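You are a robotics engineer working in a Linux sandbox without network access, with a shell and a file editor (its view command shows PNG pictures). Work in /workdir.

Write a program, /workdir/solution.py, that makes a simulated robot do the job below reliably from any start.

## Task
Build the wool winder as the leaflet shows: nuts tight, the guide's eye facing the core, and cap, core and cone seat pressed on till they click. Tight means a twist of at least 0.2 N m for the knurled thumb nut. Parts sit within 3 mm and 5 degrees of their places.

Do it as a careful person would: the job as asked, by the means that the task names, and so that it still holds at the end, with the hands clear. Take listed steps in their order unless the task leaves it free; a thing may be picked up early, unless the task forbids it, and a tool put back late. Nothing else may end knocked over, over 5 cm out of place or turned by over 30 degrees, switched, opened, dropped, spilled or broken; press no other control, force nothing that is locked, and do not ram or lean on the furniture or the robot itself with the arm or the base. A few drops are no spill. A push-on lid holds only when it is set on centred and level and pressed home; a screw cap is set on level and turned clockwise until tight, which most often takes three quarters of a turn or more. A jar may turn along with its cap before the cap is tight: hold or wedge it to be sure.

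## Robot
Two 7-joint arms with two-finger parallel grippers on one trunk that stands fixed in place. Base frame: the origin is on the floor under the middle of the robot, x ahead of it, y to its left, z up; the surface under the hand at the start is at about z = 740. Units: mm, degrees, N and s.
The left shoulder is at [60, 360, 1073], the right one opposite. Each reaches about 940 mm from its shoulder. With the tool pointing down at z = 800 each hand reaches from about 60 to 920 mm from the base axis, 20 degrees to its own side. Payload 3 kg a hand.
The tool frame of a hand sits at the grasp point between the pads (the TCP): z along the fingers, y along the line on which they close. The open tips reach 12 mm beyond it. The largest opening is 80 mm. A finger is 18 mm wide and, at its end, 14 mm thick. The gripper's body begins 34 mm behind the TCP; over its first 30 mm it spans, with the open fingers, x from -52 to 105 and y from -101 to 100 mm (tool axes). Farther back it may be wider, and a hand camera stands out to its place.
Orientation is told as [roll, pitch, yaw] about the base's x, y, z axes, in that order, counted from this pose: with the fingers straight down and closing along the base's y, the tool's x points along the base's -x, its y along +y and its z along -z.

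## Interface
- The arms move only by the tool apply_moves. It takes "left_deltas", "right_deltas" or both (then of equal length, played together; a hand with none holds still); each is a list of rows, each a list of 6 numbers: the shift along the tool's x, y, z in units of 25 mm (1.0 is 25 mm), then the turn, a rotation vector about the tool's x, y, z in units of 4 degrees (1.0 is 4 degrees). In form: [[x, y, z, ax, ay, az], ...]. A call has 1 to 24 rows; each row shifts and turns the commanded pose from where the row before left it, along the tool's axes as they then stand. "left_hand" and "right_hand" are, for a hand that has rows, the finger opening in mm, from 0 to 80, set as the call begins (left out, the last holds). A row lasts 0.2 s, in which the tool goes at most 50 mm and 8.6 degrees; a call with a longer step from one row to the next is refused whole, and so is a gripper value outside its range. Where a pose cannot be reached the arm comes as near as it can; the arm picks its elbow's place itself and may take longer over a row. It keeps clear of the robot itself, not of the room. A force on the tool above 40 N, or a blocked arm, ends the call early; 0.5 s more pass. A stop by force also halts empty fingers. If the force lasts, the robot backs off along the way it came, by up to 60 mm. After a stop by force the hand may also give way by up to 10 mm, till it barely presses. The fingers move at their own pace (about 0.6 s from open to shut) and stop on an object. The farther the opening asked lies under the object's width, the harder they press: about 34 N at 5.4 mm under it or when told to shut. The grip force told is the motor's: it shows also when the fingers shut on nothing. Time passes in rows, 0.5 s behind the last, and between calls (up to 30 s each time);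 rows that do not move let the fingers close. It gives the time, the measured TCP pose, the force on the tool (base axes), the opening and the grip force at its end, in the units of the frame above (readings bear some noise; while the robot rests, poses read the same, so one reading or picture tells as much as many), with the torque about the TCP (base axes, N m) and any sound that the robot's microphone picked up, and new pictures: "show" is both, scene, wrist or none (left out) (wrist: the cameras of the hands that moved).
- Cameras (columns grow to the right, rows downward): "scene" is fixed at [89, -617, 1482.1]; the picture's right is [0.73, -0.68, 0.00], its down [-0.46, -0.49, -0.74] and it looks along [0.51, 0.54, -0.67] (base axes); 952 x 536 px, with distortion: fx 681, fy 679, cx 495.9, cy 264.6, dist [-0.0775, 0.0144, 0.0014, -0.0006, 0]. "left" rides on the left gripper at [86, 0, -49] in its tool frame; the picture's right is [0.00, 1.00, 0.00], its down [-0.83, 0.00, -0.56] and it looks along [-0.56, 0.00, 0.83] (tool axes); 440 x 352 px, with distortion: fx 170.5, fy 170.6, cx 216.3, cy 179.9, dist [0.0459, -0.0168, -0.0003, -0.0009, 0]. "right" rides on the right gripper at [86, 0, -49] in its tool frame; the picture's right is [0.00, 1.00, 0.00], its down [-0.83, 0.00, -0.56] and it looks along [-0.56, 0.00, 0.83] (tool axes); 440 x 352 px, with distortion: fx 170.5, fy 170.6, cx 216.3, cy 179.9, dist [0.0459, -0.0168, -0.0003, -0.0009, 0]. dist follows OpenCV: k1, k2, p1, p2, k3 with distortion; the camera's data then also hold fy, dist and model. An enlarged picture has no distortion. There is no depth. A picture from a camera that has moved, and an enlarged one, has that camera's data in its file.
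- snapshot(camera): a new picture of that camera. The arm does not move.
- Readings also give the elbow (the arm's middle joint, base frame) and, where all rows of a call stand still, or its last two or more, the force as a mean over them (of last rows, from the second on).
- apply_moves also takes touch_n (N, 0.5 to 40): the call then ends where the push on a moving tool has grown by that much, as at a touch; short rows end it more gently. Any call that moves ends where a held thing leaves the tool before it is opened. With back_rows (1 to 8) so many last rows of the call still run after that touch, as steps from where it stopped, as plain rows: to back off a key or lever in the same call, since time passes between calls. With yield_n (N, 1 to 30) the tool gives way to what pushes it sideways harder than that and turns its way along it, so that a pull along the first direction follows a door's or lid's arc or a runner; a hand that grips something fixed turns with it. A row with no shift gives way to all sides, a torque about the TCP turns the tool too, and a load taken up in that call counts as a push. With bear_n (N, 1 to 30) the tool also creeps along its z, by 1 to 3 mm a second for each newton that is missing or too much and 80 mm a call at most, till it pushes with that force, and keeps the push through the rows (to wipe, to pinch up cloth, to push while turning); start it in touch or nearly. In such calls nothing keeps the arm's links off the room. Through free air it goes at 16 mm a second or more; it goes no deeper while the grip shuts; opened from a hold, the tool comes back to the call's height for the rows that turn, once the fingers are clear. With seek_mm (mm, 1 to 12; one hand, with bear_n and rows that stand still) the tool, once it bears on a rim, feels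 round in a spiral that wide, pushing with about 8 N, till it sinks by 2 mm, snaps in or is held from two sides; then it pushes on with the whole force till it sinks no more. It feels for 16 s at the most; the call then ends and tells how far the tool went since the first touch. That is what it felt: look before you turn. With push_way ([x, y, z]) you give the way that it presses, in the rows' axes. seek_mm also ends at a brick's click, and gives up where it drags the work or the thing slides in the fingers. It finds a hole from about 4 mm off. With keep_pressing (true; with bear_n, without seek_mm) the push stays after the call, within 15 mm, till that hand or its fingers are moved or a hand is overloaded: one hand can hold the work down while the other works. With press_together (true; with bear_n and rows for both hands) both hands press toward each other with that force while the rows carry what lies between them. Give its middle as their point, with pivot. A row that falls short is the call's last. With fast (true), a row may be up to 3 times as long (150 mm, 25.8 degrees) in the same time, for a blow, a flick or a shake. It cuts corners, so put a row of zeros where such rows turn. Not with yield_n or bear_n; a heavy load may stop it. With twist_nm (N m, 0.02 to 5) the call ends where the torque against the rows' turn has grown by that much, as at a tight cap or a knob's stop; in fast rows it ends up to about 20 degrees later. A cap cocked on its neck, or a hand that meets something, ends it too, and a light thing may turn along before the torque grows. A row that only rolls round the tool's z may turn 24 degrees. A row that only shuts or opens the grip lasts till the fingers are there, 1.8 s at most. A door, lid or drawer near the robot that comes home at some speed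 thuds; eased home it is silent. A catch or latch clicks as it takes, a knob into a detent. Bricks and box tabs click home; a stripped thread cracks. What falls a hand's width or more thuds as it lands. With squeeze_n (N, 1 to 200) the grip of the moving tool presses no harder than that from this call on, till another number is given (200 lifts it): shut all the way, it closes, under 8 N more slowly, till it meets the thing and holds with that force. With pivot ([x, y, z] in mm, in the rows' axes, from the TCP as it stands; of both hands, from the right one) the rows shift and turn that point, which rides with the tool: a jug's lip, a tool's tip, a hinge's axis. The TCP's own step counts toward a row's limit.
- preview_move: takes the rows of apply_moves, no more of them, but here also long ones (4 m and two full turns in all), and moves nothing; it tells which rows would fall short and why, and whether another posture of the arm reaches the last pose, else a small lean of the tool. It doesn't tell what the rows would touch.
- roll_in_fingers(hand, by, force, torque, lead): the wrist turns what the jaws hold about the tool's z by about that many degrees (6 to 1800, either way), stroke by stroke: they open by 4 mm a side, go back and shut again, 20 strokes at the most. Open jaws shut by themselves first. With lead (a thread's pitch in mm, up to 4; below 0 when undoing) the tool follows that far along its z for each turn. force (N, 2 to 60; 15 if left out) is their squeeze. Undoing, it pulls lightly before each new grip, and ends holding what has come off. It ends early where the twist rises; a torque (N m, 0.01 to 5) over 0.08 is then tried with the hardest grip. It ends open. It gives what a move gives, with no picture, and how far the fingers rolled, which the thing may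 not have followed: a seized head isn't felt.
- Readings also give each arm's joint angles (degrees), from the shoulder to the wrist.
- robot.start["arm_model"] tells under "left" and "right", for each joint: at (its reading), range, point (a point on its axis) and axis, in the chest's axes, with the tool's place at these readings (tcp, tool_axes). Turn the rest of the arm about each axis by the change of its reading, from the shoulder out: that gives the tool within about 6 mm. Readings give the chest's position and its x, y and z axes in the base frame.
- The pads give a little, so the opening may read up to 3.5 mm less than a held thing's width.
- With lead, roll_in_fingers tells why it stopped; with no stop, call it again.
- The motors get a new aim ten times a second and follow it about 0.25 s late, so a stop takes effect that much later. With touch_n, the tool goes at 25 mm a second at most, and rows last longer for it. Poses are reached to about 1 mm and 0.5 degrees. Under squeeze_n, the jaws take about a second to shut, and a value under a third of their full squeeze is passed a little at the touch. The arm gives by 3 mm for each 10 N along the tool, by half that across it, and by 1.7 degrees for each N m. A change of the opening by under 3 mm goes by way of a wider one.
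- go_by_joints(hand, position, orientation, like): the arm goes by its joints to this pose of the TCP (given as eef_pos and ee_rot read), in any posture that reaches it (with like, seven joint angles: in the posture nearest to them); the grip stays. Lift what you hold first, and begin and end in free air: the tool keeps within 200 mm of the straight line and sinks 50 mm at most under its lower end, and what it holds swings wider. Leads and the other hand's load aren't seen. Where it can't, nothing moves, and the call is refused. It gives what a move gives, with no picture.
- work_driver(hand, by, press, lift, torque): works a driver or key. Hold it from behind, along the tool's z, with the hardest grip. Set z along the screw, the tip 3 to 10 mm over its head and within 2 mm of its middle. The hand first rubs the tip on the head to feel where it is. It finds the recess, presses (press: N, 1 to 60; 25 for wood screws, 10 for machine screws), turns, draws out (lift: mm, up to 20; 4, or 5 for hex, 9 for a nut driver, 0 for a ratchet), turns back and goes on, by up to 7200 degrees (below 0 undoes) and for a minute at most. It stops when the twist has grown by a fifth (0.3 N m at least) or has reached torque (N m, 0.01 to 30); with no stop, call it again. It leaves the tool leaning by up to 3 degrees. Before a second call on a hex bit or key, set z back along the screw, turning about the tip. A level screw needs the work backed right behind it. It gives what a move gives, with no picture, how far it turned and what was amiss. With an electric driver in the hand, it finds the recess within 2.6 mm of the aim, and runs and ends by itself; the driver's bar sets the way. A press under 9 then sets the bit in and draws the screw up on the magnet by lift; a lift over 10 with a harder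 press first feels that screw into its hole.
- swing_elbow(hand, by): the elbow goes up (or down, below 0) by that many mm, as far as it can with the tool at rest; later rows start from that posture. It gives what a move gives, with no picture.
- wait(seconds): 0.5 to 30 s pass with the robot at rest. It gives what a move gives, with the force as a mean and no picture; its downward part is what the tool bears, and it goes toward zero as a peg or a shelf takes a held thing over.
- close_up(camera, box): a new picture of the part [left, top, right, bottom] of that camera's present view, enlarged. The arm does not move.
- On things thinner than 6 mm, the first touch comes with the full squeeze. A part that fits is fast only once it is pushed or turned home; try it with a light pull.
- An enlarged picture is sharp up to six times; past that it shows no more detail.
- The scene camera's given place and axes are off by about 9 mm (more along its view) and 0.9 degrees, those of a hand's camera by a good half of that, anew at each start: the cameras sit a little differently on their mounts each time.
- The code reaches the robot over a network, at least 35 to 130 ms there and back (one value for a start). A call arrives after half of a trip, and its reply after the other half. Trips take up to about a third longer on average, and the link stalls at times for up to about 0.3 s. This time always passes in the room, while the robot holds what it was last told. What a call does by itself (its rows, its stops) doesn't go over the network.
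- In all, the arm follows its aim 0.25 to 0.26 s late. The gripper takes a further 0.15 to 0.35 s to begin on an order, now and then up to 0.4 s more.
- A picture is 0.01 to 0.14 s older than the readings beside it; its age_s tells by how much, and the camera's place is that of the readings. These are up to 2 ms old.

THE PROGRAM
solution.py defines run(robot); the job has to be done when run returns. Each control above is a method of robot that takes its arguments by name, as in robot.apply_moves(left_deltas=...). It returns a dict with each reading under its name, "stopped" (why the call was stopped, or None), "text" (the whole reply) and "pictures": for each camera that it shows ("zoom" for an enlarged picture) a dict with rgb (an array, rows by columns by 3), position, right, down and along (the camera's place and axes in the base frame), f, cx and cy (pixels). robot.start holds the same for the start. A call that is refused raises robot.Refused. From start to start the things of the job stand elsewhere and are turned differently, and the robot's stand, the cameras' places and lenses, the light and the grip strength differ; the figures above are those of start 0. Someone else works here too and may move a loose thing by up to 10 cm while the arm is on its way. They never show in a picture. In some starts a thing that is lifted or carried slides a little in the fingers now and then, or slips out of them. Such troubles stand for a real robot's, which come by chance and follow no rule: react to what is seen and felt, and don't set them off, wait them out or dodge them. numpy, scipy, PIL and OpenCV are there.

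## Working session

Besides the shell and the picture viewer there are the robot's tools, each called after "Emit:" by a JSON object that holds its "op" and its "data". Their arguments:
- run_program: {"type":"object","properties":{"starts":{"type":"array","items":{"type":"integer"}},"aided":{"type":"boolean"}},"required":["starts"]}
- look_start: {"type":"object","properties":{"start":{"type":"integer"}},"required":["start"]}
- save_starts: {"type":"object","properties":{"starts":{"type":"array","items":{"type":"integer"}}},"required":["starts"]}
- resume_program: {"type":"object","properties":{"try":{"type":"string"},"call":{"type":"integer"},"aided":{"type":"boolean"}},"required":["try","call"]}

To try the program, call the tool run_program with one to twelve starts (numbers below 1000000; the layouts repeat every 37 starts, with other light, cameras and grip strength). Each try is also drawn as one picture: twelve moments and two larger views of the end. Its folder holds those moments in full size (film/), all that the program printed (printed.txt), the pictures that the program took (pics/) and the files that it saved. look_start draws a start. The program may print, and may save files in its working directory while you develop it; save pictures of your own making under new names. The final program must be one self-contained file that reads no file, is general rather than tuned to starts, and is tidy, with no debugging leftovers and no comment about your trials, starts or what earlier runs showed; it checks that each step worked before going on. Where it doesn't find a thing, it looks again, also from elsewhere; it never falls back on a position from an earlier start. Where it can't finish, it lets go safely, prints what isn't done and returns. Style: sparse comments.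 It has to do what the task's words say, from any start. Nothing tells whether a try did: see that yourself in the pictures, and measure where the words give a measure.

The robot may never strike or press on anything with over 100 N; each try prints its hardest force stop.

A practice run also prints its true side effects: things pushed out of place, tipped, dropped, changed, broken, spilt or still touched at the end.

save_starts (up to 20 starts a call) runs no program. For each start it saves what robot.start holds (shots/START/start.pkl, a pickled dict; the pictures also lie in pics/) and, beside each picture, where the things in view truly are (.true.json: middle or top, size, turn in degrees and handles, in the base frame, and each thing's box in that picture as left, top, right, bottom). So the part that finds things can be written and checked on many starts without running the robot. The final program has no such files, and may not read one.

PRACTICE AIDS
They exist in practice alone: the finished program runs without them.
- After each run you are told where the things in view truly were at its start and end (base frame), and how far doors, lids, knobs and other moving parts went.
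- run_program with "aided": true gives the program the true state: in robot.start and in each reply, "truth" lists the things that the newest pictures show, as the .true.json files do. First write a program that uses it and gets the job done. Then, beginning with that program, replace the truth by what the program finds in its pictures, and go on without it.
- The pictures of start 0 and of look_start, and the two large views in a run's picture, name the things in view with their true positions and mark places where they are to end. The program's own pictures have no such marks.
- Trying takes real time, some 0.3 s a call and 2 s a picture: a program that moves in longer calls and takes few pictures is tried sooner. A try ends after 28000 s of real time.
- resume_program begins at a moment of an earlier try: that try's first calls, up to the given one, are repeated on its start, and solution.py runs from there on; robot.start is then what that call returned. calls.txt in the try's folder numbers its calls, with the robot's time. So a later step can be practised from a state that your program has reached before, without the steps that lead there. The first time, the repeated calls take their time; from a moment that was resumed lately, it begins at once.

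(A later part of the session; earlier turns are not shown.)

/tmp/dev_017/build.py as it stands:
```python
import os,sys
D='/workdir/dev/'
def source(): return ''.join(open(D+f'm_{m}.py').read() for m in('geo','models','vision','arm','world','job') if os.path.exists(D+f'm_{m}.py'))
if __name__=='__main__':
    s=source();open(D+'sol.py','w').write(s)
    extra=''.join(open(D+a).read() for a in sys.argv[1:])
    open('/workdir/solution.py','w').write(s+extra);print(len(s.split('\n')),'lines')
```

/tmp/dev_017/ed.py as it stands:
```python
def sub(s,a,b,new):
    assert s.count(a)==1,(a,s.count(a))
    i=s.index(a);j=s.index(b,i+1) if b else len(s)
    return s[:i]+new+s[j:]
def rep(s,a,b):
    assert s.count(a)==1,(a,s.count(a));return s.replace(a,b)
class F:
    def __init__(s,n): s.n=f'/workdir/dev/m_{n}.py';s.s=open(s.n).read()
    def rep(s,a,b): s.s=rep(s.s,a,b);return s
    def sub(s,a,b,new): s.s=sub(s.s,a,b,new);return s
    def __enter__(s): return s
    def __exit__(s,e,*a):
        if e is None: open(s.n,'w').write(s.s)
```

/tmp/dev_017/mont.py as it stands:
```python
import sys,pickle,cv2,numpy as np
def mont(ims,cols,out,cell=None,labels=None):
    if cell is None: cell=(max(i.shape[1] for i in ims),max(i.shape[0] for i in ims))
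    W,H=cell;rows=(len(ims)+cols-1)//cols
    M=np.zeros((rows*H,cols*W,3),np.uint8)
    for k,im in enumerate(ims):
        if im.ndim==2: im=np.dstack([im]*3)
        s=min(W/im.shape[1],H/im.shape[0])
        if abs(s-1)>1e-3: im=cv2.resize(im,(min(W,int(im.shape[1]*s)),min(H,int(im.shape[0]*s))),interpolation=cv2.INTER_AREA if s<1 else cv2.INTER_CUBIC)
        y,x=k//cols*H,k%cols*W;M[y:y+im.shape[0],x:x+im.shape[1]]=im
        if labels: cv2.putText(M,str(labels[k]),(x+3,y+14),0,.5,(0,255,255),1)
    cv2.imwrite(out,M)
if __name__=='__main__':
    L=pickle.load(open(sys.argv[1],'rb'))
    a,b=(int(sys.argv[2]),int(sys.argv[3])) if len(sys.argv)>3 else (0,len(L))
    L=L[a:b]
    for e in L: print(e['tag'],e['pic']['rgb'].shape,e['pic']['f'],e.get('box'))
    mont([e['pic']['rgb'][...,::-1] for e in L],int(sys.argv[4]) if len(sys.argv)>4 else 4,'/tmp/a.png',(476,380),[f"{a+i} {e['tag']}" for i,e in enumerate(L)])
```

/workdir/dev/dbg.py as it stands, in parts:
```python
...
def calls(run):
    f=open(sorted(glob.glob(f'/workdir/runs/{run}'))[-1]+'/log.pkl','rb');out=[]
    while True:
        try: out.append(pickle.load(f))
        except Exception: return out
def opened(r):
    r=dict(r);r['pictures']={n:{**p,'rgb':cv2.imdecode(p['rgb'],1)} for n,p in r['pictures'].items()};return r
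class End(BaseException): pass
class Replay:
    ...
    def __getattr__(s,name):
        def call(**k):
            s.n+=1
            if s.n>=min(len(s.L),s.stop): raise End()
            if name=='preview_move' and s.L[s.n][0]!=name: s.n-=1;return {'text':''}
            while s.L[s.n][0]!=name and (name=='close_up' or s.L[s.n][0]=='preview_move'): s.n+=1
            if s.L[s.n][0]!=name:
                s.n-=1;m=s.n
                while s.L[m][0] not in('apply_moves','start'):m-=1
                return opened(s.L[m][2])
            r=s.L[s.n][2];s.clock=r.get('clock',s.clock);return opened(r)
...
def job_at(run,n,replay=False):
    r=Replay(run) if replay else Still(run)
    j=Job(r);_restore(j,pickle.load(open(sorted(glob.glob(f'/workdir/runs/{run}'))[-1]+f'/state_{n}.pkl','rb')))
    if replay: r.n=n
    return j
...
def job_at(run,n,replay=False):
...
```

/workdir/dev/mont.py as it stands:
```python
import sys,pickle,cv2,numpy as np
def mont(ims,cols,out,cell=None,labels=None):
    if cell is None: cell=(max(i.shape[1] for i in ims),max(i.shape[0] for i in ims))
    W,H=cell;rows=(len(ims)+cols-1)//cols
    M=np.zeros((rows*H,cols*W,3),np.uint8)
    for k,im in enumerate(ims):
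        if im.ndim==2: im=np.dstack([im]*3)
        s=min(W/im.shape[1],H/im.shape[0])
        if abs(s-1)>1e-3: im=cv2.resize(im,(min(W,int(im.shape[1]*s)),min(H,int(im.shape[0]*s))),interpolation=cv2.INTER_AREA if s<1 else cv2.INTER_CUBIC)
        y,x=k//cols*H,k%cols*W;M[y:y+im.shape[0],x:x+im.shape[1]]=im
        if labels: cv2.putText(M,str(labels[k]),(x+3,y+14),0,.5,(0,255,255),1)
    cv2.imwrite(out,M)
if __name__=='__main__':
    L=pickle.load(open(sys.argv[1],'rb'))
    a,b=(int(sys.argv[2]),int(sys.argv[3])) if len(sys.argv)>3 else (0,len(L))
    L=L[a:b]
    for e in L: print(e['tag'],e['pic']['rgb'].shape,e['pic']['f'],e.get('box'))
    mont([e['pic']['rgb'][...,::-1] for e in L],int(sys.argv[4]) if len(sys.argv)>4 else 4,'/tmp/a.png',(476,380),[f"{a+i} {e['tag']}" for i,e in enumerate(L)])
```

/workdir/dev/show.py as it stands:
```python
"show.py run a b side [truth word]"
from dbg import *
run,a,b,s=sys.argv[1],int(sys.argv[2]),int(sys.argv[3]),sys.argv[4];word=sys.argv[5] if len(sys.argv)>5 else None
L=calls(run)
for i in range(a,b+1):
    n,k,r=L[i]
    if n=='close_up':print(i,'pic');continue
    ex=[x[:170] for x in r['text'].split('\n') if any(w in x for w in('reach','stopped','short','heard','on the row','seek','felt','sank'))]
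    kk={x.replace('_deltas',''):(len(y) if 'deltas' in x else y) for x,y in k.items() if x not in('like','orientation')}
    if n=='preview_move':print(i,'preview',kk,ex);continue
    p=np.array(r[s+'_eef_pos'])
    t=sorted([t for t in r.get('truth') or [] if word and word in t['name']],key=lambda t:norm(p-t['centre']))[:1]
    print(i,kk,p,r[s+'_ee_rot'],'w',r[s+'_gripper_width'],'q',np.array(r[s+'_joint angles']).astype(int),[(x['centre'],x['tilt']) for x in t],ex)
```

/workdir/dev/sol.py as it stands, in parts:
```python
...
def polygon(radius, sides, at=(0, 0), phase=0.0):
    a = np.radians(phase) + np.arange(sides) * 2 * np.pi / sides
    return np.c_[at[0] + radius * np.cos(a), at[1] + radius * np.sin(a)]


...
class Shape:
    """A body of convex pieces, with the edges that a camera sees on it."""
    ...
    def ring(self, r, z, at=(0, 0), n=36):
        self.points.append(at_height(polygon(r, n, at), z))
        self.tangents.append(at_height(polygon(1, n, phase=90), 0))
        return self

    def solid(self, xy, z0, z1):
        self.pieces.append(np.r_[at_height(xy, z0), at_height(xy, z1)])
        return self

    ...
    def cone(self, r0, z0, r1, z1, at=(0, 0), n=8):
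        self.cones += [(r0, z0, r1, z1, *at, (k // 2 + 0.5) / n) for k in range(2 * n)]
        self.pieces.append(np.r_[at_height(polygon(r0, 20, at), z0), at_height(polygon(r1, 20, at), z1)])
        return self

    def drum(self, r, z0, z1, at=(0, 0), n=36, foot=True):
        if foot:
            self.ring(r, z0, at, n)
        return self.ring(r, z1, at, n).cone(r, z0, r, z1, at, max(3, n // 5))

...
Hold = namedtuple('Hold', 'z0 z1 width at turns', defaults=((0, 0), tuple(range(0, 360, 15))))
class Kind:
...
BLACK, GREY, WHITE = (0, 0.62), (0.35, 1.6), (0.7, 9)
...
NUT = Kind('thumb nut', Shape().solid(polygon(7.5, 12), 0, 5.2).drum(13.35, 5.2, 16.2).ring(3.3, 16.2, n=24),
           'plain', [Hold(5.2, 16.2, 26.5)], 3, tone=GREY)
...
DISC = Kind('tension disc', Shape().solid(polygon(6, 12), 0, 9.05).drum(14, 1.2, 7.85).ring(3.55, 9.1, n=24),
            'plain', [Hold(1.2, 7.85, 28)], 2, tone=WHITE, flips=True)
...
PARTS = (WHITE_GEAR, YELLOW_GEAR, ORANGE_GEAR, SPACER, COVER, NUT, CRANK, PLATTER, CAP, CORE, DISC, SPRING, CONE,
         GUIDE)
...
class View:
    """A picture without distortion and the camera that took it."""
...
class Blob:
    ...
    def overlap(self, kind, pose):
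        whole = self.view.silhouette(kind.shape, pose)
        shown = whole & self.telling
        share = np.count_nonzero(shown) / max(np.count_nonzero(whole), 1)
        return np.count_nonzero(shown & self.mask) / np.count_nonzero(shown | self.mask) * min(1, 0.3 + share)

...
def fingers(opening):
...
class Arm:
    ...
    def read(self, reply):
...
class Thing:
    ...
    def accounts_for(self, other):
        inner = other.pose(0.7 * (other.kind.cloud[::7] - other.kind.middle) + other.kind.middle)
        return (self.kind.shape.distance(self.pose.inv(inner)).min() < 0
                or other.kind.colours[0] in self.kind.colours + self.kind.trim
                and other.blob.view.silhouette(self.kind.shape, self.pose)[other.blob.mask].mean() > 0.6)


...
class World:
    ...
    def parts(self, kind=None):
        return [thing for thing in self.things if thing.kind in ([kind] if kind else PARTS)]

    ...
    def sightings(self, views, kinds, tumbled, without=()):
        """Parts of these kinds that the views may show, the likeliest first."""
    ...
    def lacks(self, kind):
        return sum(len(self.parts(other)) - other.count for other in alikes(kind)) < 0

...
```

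```bash
cd /workdir/dev; export OMP_NUM_THREADS=1 OPENBLAS_NUM_THREADS=1; python show.py 018_start2 101 103 right orange | cut -c1-250; echo; python show.py 018_start2 199 204 left nut| cut -c1-250; echo; python show.py 018_start2 569 586 right disc| cut -c1-330; grep -E "^\[(5[5-8][0-9]) " ../runs/018_start2/notes.txt | cut -c1-170; echo; grep -E "^\[(29[0-9]|3[0-9][0-9]) " ../runs/018_start5/notes.txt | cut -c1-170 | head -50
```

```text
101 {'right': 6} [411.8 -98.  846.7] [1.7, -9.7, -32.3] w 33.3 q [ 43  26   0 117 163 -32 -90] [([420.0, -101.0, 762.0], 0)] ['right hand out of reach, approached as far as the arm can: row 1 (row 1: joint 5, 6 at its end (1 is at the shoulder); shor
102 {'hand': 'right', 'position': [430.0, -480.0, 1030.0]} [ 429.5 -480.6 1029.8] [0.0, -0.3, -0.1] w 33.3 q [-18 -25   0 151   0  54 -18] [([420.0, -101.0, 762.0], 0)] []
103 {'right': 11, 'right_hand': 50.0} [419.1 -99.5 810.6] [0.1, 0.0, 60.0] w 50.4 q [ 13  15  19 147 -15  18 -12] [([420.0, -101.0, 762.0], 0)] []

199 {'left': 1, 'left_hand': 38.5} [820.1 249.3 783.4] [-0.1, 0.0, -44.9] w 38.8 q [  7  62   0  62   0  55 -36] [([606.0, 333.0, 748.0], 0)] []
200 {'left': 6, 'touch_n': 12} [819.7 248.2 755.1] [-0.1, 0.0, -44.9] w 38.8 q [  7  66   0  60   0  53 -36] [([606.0, 333.0, 748.0], 0)] []
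201 {'left': 1, 'squeeze_n': 200, 'left_hand': 0.0} [819.6 248.2 754.9] [-0.1, 0.0, -44.9] w 26.4 q [  7  66   0  60   0  53 -36] [([606.0, 333.0, 748.0], 0)] []
202 {'left': 16} [498.8 162.2 779.1] [0.3, 49.7, 0.2] w 0.0 q [ 18  44   0 100  14  84  11] [([606.0, 333.0, 748.0], 0)] []
203 {'left': 3} [502.3 161.3 781.3] [-0.1, 49.7, 0.0] w 0.0 q [18 44  0 99 14 84 10] [([606.0, 333.0, 748.0], 0)] ['stopped in row 2 (left hand): the held thing left the tool; the commanded pose is now the measured one']
204 {'left': 12} [ 428.9  479.7 1029.2] [0.2, 0.1, -0.2] w 0.0 q [  0 -26 -18 150  -9  54 -10] [([606.0, 333.0, 748.0], 0)] []

569 {'right': 1, 'squeeze_n': 200, 'right_hand': 0.0} [ 639.3 -267.6  754.3] [-0.1, 0.1, 30.3] w 27.0 q [ 11  37  -2 116   2  25 -23] [([639.0, -268.0, 745.0], 0)] []
570 {'right': 16} [620.6  42.8 840.7] [0.0, -0.2, 60.2] w 26.3 q [ 31  41   5  93  -4  45 -21] [([620.0, 42.0, 831.0], 0)] []
571 pic
572 {'right': 2} [606.1  17.8 833. ] [-0.2, 0.3, 60.1] w 26.5 q [ 30  38   4 100  -5  42 -22] [([606.0, 17.0, 819.0], 1)] []
573 {'right': 1} [607.7  16.2 833. ] [0.3, 0.5, 60.7] w 26.5 q [ 29  38   5  99  -4  42 -23] [([607.0, 15.0, 820.0], 1)] []
574 {'right': 1} [608.7  16.9 833. ] [-0.2, 0.3, 60.2] w 26.5 q [ 30  38   4  99  -5  42 -22] [([609.0, 16.0, 819.0], 1)] []
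575 {'right': 13, 'touch_n': 7.0} [608.6  16.8 832.8] [-0.2, 0.3, 60.2] w 26.5 q [ 30  38   4  99  -5  42 -22] [([608.0, 16.0, 819.0], 1)] ["stopped in row 3 (right hand): the force on the tool changed by as much as was asked; the commanded pose now lies on the row's line, as far along as the tool got"]
576 {'right': 2, 'bear_n': 10, 'seek_mm': 4} [607.8  15.8 790.9] [-0.2, 0.0, 60.2] w 26.4 q [ 30  42   4  99  -5  38 -22] [([608.0, 15.0, 778.0], 1)] ['stopped in row 2 (right hand): it sank and bears again, or is held from two sides; the commanded pose is now the measured one']
577 {'right': 2, 'touch_n': 7.0} [607.8  15.9 790.9] [-0.2, 0.0, 60.2] w 26.4 q [ 30  42   4  99  -5  38 -22] [([608.0, 15.0, 778.0], 1)] ["stopped in row 2 (right hand): the force on the tool changed by as much as was asked; the commanded pose now lies on the row's line, as far along as the tool got"]
578 {'right': 2, 'bear_n': 10, 'seek_mm': 4} [607.2  15.5 790.9] [-0.3, -0.8, 60.4] w 26.5 q [ 29  42   5 100  -5  36 -22] [([607.0, 15.0, 778.0], 1)] ['stopped in row 2 (right hand): it sank and bears again, or is held from two sides; the commanded pose is now the measured one']
579 {'right': 5} [606.5  13.8 840.5] [-0.3, -0.7, 60.4] w 26.4 q [ 29  36   5 101  -5  41 -22] [([606.0, 13.0, 827.0], 0)] []
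580 {'right': 7} [500.9  21.4 768.1] [0.1, 0.1, 60.2] w 26.4 q [ 34  35   5 117  -7  26 -14] [([500.0, 21.0, 755.0], 1)] []
581 pic
582 {'right': 1} [500.5  21.5 766.3] [-0.1, -0.5, 60.2] w 26.4 q [ 34  35   5 118  -7  25 -14] [([500.0, 21.0, 753.0], 0)] []
583 {'right': 1} [500.9  20.2 767.4] [0.1, -1.0, 59.7] w 26.4 q [ 34  35   6 118  -7  25 -14] [([501.0, 20.0, 754.0], 0)] []
584 {'right': 1} [500.5  21.5 765.8] [-0.1, -0.5, 60.2] w 26.4 q [ 34  35   5 118  -7  25 -14] [([500.0, 21.0, 752.0], 0)] []
585 {'right': 4, 'touch_n': 4.0} [500.9  21.8 757.8] [-0.1, -0.6, 60.2] w 26.4 q [ 34  37   5 117  -7  24 -14] [([501.0, 21.0, 745.0], 0)] ["stopped in row 4 (right hand): the force on the tool changed by as much as was asked; the commanded pose now lies on the row's line, as far along as the tool got"]
586 {'right': 1, 'right_hand': 39.0} [500.9  21.8 757.7] [-0.1, -0.6, 60.2] w 39.4 q [ 34  37   5 117  -7  24 -14] [([501.0, 21.0, 744.0], 0)] []
[550 1096s]   load (0.66 0.28) [-0.86  0.65  0.83] [ 0.19 -0.49 -0.03]
[550 1096s]   base shift True [-0.29  1.15 -0.  ]
[553 1102s]   lowered 0.4 force [ 0.   0.7 -0.5] off [-0.44 -0.83]
[556 1104s]   verify tension disc 0.89 [ 0.22 -1.21 -0.15] turn -0.0
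[557 1108s] == fit tension disc
[559 1112s] examine tension disc ((thumb nut 0.04) (tension disc 0.17)) [-9.63 -2.32  0.01]
[563 1120s] study ((thumb nut 0.62) (tension disc 0.38)) [776.42  89.77 747.58] [ 0.01  0.04 -1.  ]
[564 1127s] == fit tension disc
[566 1130s] examine tension disc ((tension disc 0.95)) [ 0.07 -0.2   0.11]
[566 1130s] grasp right tension disc tcp in part [ 0.   0.  14.2] lean 0.0 roll (511.02 -21.1) q7 -22.9
[569 1135s]   shut 27.0 error [-0.33  1.65 -0.15] force [-0.9  0.6 -0.8]
[571 1139s]   load (0.84 0.78) [ 0.56  0.23 -0.61] [ 0.02 -0.34  0.  ]
[571 1139s]   base shift True [-0.25  0.93  0.  ]
[571 1139s]   verify tension disc 0.95 [-0.69 -1.65  0.76] turn -0.0
[575 1143s]   lowered 46.48 force [-1.1 -0.5  1. ] off [0.61 0.29]
[576 1147s]   sought 4.57 force [-0.8  1.1  0.6] off [-0.15 -0.65] clock: 1147.0
[577 1148s]   lowered 4.57 force [-0.4 -0.3  0.5] off [-0.15 -0.55]
[578 1154s]   sought 4.56 force [ 1.   1.5 -0.1] off [-0.64 -0.8 ] clock: 1153.7
[579 1155s] TROUBLE Trouble('the tension disc did not go on') ((left [ 432.1  479.  1028.9] None) (right [606.5  13.8 840.5] None))
[581 1158s]   load (0.73 0.66) [0.08 0.1  3.15] [0.02 1.01 0.  ]
[585 1163s] set down tension disc 1.2 [500.12  21.06 745.72]
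[587 1166s] == fit tension disc
[589 1167s] examine tension disc ((tension disc 0.94)) [0.39 0.34 0.15]
[589 1167s] grasp right tension disc tcp in part [ 0.   0.  14.2] lean 0.0 roll (507.12 -19.11) q7 -14.5

[292 564s]   shut 28.0 error [-2.68  0.29  0.27] force [0.2 0.5 0.7]
[293 567s] TROUBLE Slipped('the crank left the fingers') ((left [ 677.8 -100.3  795. ] stopped in row 11 (left hand): the held thing left the tool; the commanded pose is 
[293 567s] == fit crank
[293 567s] search crank 0
[300 579s] study ((crank 0.71)) [ 619.12 -159.01  753.79] [-0.4   0.92  0.03]
[302 597s] examine crank ((crank 0.82)) [ 0.34 -0.01 -0.84]
[302 597s] grasp right crank tcp in part [-1.81  6.76  1.  ] lean 18.42 roll (569.97 -105.36) q7 -93.5
[305 607s]   shut 24.7 error [0.41 0.17 1.1 ] force [ 0.5 -0.1  2.8]
[306 608s] TROUBLE Trouble('the fingers did not get the crank') ((left [ 429.8  477.8 1029.2] None) (right [ 649.4 -176.7  761.5] None))
[307 609s] == fit crank
[312 620s] study ((crank 0.73)) [ 615.64 -163.48  753.2 ] [-0.38  0.93  0.03]
[315 642s] examine crank ((crank 0.83)) [-0.44 -0.26 -0.25]
[315 642s] grasp right crank tcp in part [-1.81  6.76  1.  ] lean 18.19 roll (563.31 -104.37) q7 -94.4
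[318 653s]   shut 24.7 error [ 2.83 -0.26  1.15] force [-0.4  0.3  1.9]
[319 654s] TROUBLE Trouble('the fingers did not get the crank') ((left [ 427.6  479.6 1029.5] None) (right [ 646.6 -183.   762. ] None))
[320 656s] == fit crank
[325 667s] study ((crank 0.74)) [ 613.45 -164.05  753.67] [-0.39  0.92  0.03]
[328 694s] examine crank ((crank 0.83)) [-0.14 -0.16 -0.44]
[328 694s] grasp right crank tcp in part [-1.81  6.76  1.  ] lean 18.17 roll (562.39 -104.99) q7 -96.6
[331 706s]   shut 24.8 error [ 0.74 -1.01  2.59] force [-0.4  0.8  1.8]
[332 707s] TROUBLE Trouble('the fingers did not get the crank') ((left [ 430.7  478.5 1029. ] None) (right [ 643.7 -183.   763.8] None))
[333 708s] == fit crank
[338 719s] study ((crank 0.74)) [ 609.41 -167.36  753.52] [-0.37  0.93  0.03]
[341 746s] examine crank ((crank 0.84)) [-0.39 -0.15 -0.22]
[341 746s] grasp right crank tcp in part [-1.81  6.76  1.  ] lean 18.16 roll (555.46 -104.31) q7 -99.2
[344 757s]   shut 24.8 error [ 1.04 -0.89  1.21] force [0.5 0.4 2.3]
[345 758s] TROUBLE Trouble('the fingers did not get the crank') ((left [ 428.6  481.9 1028.1] None) (right [ 638.6 -187.3  762.3] None))
[346 759s] == fit crank
[351 770s] study ((crank 0.74)) [ 607.46 -168.61  753.61] [-0.43  0.9   0.03]
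[354 799s] examine crank ((crank 0.83)) [-0.54 -0.53 -0.6 ]
[354 799s] grasp right crank tcp in part [-1.81  6.76  1.  ] lean 18.16 roll (558.71 -107.03) q7 -103.7
[357 809s]   shut 24.8 error [-0.16  0.27  0.69] force [ 0.7 -0.1  4.2]
[358 811s] TROUBLE Trouble('the fingers did not get the crank') ((left [ 428.1  479.7 1029.3] None) (right [ 637.3 -185.6  760.9] None))
[359 812s] == fit crank
[364 823s] study ((crank 0.75)) [ 604.94 -171.3   753.35] [-0.45  0.89  0.03]
[367 843s] examine crank ((crank 0.81)) [-0.57 -0.44 -0.33]
[367 843s] grasp right crank tcp in part [-1.81  6.76  1.  ] lean 18.07 roll (556.61 -108.3) q7 -105.3
[370 850s]   shut 27.3 error [-2.03  0.44 -0.54] force [-1.4 -0.8  4.1]
[372 850s] meeting [ 500.   -100.    852.44] [-0.3   0.79 -0.53] [-0.26 -0.6  -0.75] [512.6  -51.33 879.18] [-0.3  -0.79 -0.53] [ 0.89 -0.02 -0.46]
[375 858s]   load (0.75 0.69) [-0.32  0.4   1.24] [-0.82  0.32  0.25]
[378 864s]   shut 27.6 error [-0.42  0.43 -0.44] force [-0.1 -1.4  1.4]
[383 874s]   load (0.71 0.65) [ 1.21  0.12 -0.83] [-0.13  0.17 -0.45]
[387 878s] set down crank 0.33 [419.97  19.91 763.99]
[389 881s] == fit crank
[395 893s] study ((crank 0.73)) [418.78  20.63 763.09] [-0.34  0.2   0.92]
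[397 907s] examine crank ((crank 0.73)) [-0.66 -0.35  0.6 ]
[397 907s] grasp right crank tcp in part [ 0. -0. 19.] lean 15.39 roll (437.89 -77.29) q7 -98.3
```

```bash
cd /workdir/dev; export OMP_NUM_THREADS=1 OPENBLAS_NUM_THREADS=1; grep -E "^\[(29[0-9]|3[0-4][0-9]) " ../runs/018_start2/notes.txt | cut -c1-150; cat > pics.py <<'E'
"pics.py run call call ... -> /tmp/a.png"
from dbg import *
L=calls(sys.argv[1]);ims=[]
idx=[]
for a in sys.argv[2:]:
    lo,_,hi=a.partition('-');idx+=[i for i in range(int(lo),int(hi or lo)+1) if L[i][0]=='close_up']
for i in idx:
    im=cv2.resize(opened(L[i][2])['pictures']['zoom']['rgb'][...,::-1],(330,264),interpolation=cv2.INTER_AREA).copy()
    cv2.putText(im,str(i),(4,18),0,.6,(0,255,255),2);ims.append(im)
while len(ims)%5 and len(ims)>5: ims.append(ims[0]*0)
cv2.imwrite('/tmp/a.png',np.vstack([np.hstack(ims[i:i+5]) for i in range(0,len(ims),5)]))
E
python pics.py 018_start2 292-345
```

```text
[291 568s]   shut 25.8 error [-1.31 -0.28 -0.92] force [-0.3 -0.1  0. ]
[292 572s] TROUBLE Slipped('the thumb nut left the fingers') ((left [694.3  30.4 824.4] stopped in row 14 (left hand): the held thing left the tool; t
[292 572s] == fit thumb nut
[292 572s] search thumb nut 0
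[305 600s] TROUBLE Trouble('the thumb nut could not be taken') ((left [ 428.6  480.1 1030.7] None) (right [710.8  44.  832.8] None))
[305 600s] == fit thumb nut
[308 609s] examine thumb nut ((thumb nut 0.39) (tension disc 0.33)) [-7.88 -2.26 -0.02]
[312 616s] study ((thumb nut 0.31) (tension disc 0.25)) [805.74  58.79 751.26] [ 0.52 -0.12  0.84]
[312 616s] TROUBLE Trouble('the thumb nut could not be taken') ((left [790.1  60.  814.3] None) (right [ 427.3 -478.5 1029.4] None))
[313 620s] == fit thumb nut
[313 620s] search thumb nut 0
[317 627s] examine thumb nut ((thumb nut 0.33) (tension disc 0.34)) [ 5.16 -6.36 -0.04]
[321 633s] study ((thumb nut 0.56) (tension disc 0.36)) [808.37  58.37 748.52] [ 0.    0.01 -1.  ]
[323 644s] examine thumb nut ((thumb nut 0.54)) [-0.1  -0.21 -0.15]
[323 644s] grasp left thumb nut tcp in part [ 0.  -0.  -0.8] lean 14.54 roll (687.26 -28.1) q7 -42.3
[326 652s]   shut 25.6 error [-0.48  0.03 -0.47] force [0.4 1.  0. ]
[327 654s] TROUBLE Slipped('the thumb nut left the fingers') ((left [668.7 105.7 829.1] stopped in row 9 (left hand): the held thing left the tool; th
[328 656s] == fit thumb nut
[338 679s] TROUBLE Trouble('the thumb nut could not be taken') ((left [706.2 235.1 836.5] None) (right [ 429.7 -479.  1029.1] None))
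[339 681s] == fit thumb nut
[339 681s] search thumb nut 0
[345 692s] examine thumb nut ((thumb nut 0.63) (tension disc 0.49)) [ 4.49 -0.31 -0.07]
[345 692s] grasp left thumb nut tcp in part [ 0.   0.  15.2] lean 0.0 roll (401.02 -98.66) q7 -114.2
[349 698s]   shut 26.3 error [ 0.68  0.79 -1.12] force [ 0.1 -0.3  0.2]
```

View /tmp/a.png

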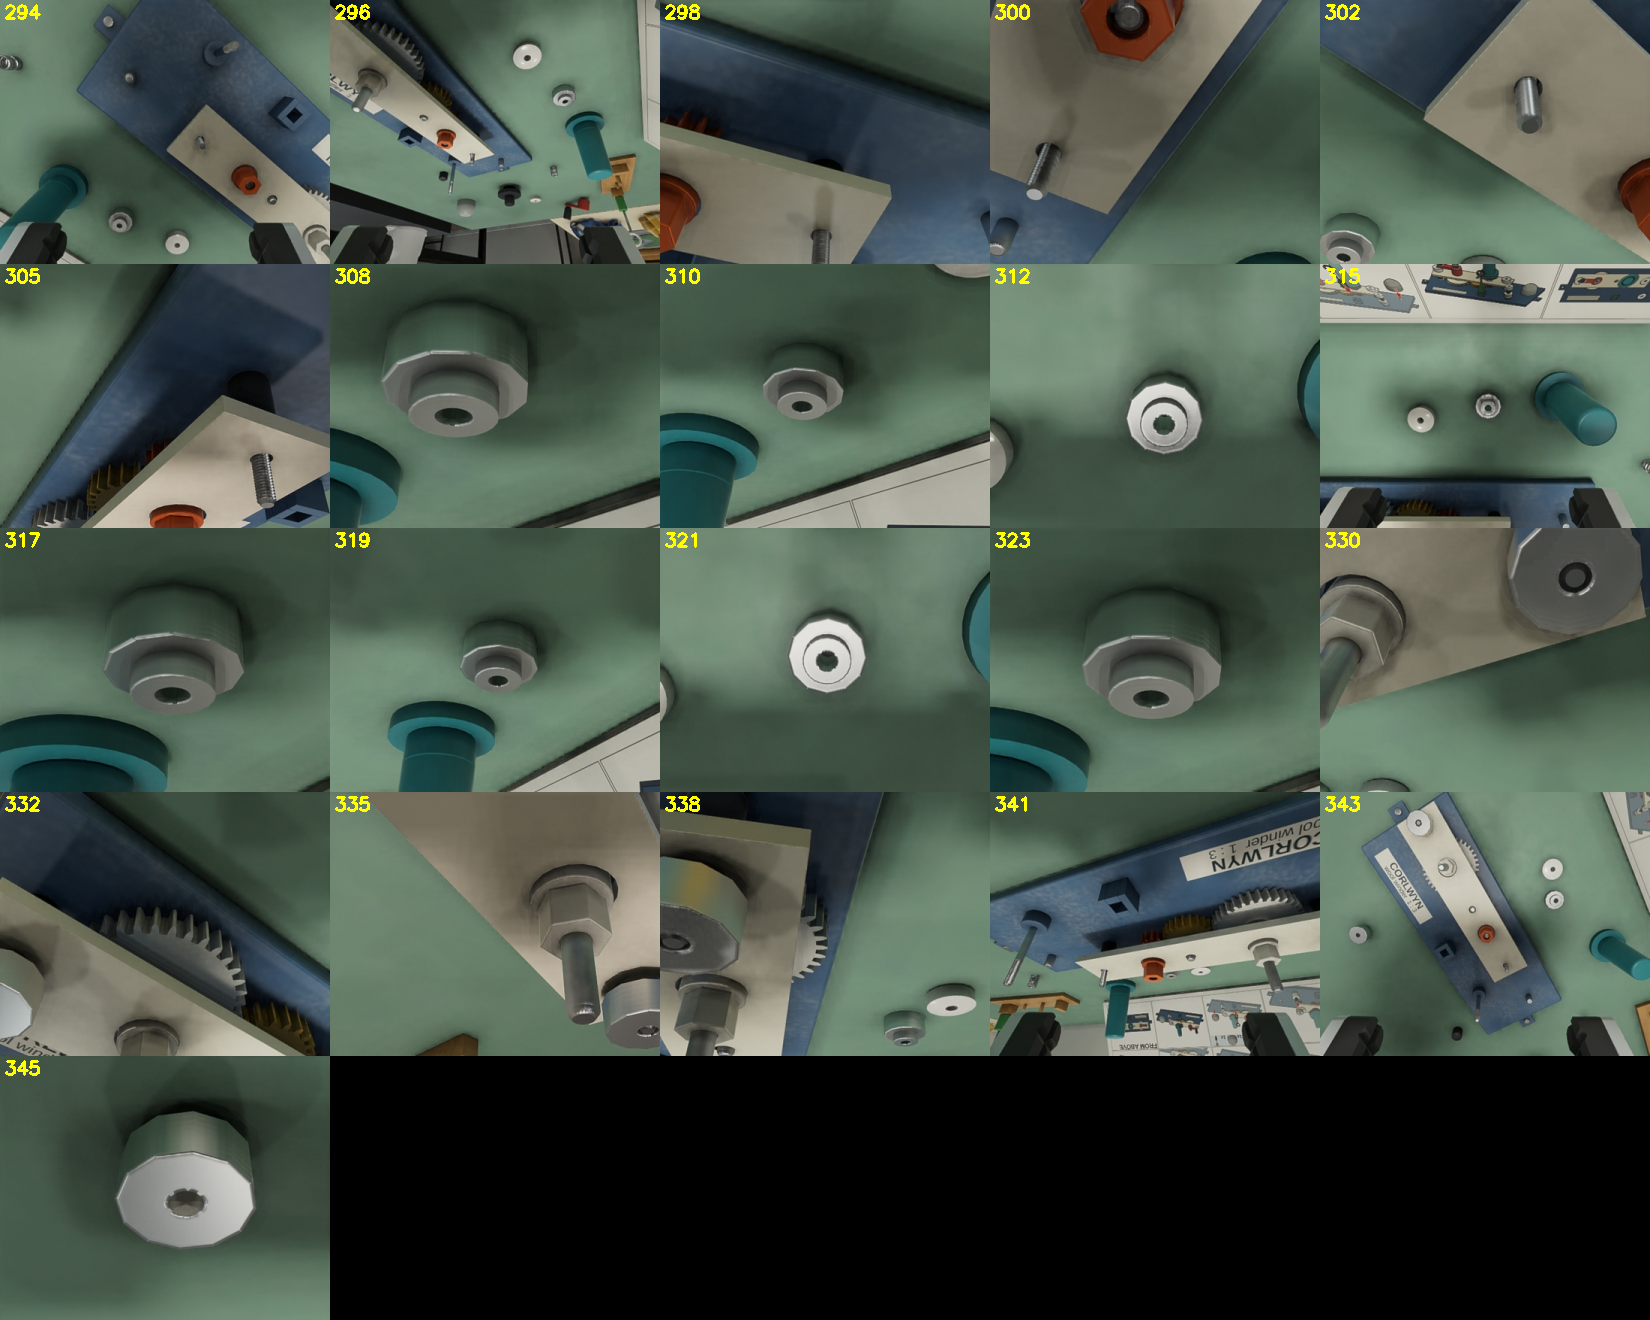

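```bash
cd /workdir/dev; export OMP_NUM_THREADS=1 OPENBLAS_NUM_THREADS=1; cat > t.py <<'E'
from ed import F
with F('models') as f:
    f.rep("""NUT = Kind('thumb nut', Shape().solid(polygon(7.5, 12), 0, 5.2).drum(13.35, 5.2, 16.2).ring(3.3, 16.2, n=24),
           'plain', [Hold(5.2, 16.2, 26.5)], 3, tone=GREY)""","""NUT = Kind('thumb nut', Shape().cone(7.6, 0, 7.6, 5.2, n=3).ring(7.6, 0).ring(3.1, 0, n=24).drum(13.35, 5.2, 16.2)
           .ring(3.3, 16.2, n=24), 'plain', [Hold(5.2, 16.2, 26.5)], 3, tone=GREY)""")
E
python t.py; python build.py hook.py; cat > srch.py <<'E'
"srch.py run state kindname pic pic..: sightings in these pictures"
from dbg import *
def view_at(j,L,i):
    a=j.world.arms[L[i][1]['camera']=='right'];m=i
    while L[m][0] not in('apply_moves','go_by_joints'):m-=1
    load,a.load=a.load,None;a.read(L[m][2]);a.load=load
    return View(opened(L[i][2])['pictures']['zoom'],a.camera,(fingers(round(a.width)),a.pose))
if __name__=='__main__':
    run,n=sys.argv[1],int(sys.argv[2]);j=job_at(run,n);w=j.world;L=calls(run)
    kinds=[k for k in PARTS if w.lacks(k)];print([k.name for k in kinds])
    V=[view_at(j,L,int(i)) for i in sys.argv[3:]]
    for vs in (V[:1],V):
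        t0=time.time()
        for t in w.sightings(vs,kinds,True)[:7]: print(len(vs),t.kind.name,t.centre,t.pose.axis,np.round(t.scores[t.kind],2),'overlap %.2f'%t.blob.overlap(t.kind,t.pose),[o.kind.name for o in w.parts() if o.accounts_for(t)])
        print(round(time.time()-t0,1),'s')
E
ls ../runs/018_start2/state_{29,3[0-4]}*; python - <<'E'
from dbg import *
j=job_at('018_start2',292);print([(t.kind.name,t.centre,a.load is t) for t in j.world.parts() for a in j.world.arms[:1] if t.kind in(NUT,DISC)])
E
python srch.py 018_start2 292 294 296
```

```text
2068 lines
../runs/018_start2/state_292.pkl
../runs/018_start2/state_305.pkl
../runs/018_start2/state_312.pkl
../runs/018_start2/state_313.pkl
../runs/018_start2/state_327.pkl
../runs/018_start2/state_328.pkl
../runs/018_start2/state_338.pkl
../runs/018_start2/state_339.pkl
[('tension disc', array([ 639.57, -269.05,  744.67]), False), ('tension disc', array([792.33, 129.26, 744.53]), False), ('thumb nut', array([673.1 , 256.37, 790.95]), False)]
['thumb nut', 'tension disc']
1 thumb nut [809.02  57.75 748.1 ] [ 0.01  0.   -1.  ] 1.16 overlap 0.72 []
1 tension disc [816.08  60.37 744.52] [-0. -0.  1.] 1.09 overlap 0.77 []
1 tension disc [805.49  57.89 754.  ] [-0.99 -0.13 -0.01] 0.83 overlap 0.77 []
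1 thumb nut [810.45  58.53 751.16] [0.51 0.45 0.73] 0.82 overlap 0.71 []
1 thumb nut [805.93  53.99 753.35] [-0.95  0.32  0.01] 0.77 overlap 0.73 []
0.8 s
2 thumb nut [808.98  57.93 748.03] [ 0.01 -0.   -1.  ] 1.1 overlap 0.71 []
2 thumb nut [808.97  57.94 748.03] [ 0.01 -0.   -1.  ] 1.06 overlap 0.63 []
2 tension disc [815.78  59.97 744.55] [ 0. -0.  1.] 0.8 overlap 0.78 []
2 tension disc [809.71  56.53 744.54] [ 0. -0.  1.] 0.71 overlap 0.63 []
2 thumb nut [810.43  58.65 751.15] [0.51 0.45 0.73] 0.67 overlap 0.70 []
2 thumb nut [803.53  57.58 751.15] [-0.28 -0.61  0.74] 0.63 overlap 0.56 []
2 tension disc [805.32  57.88 754.  ] [-0.99 -0.13 -0.  ] 0.62 overlap 0.76 []
1.6 s
```

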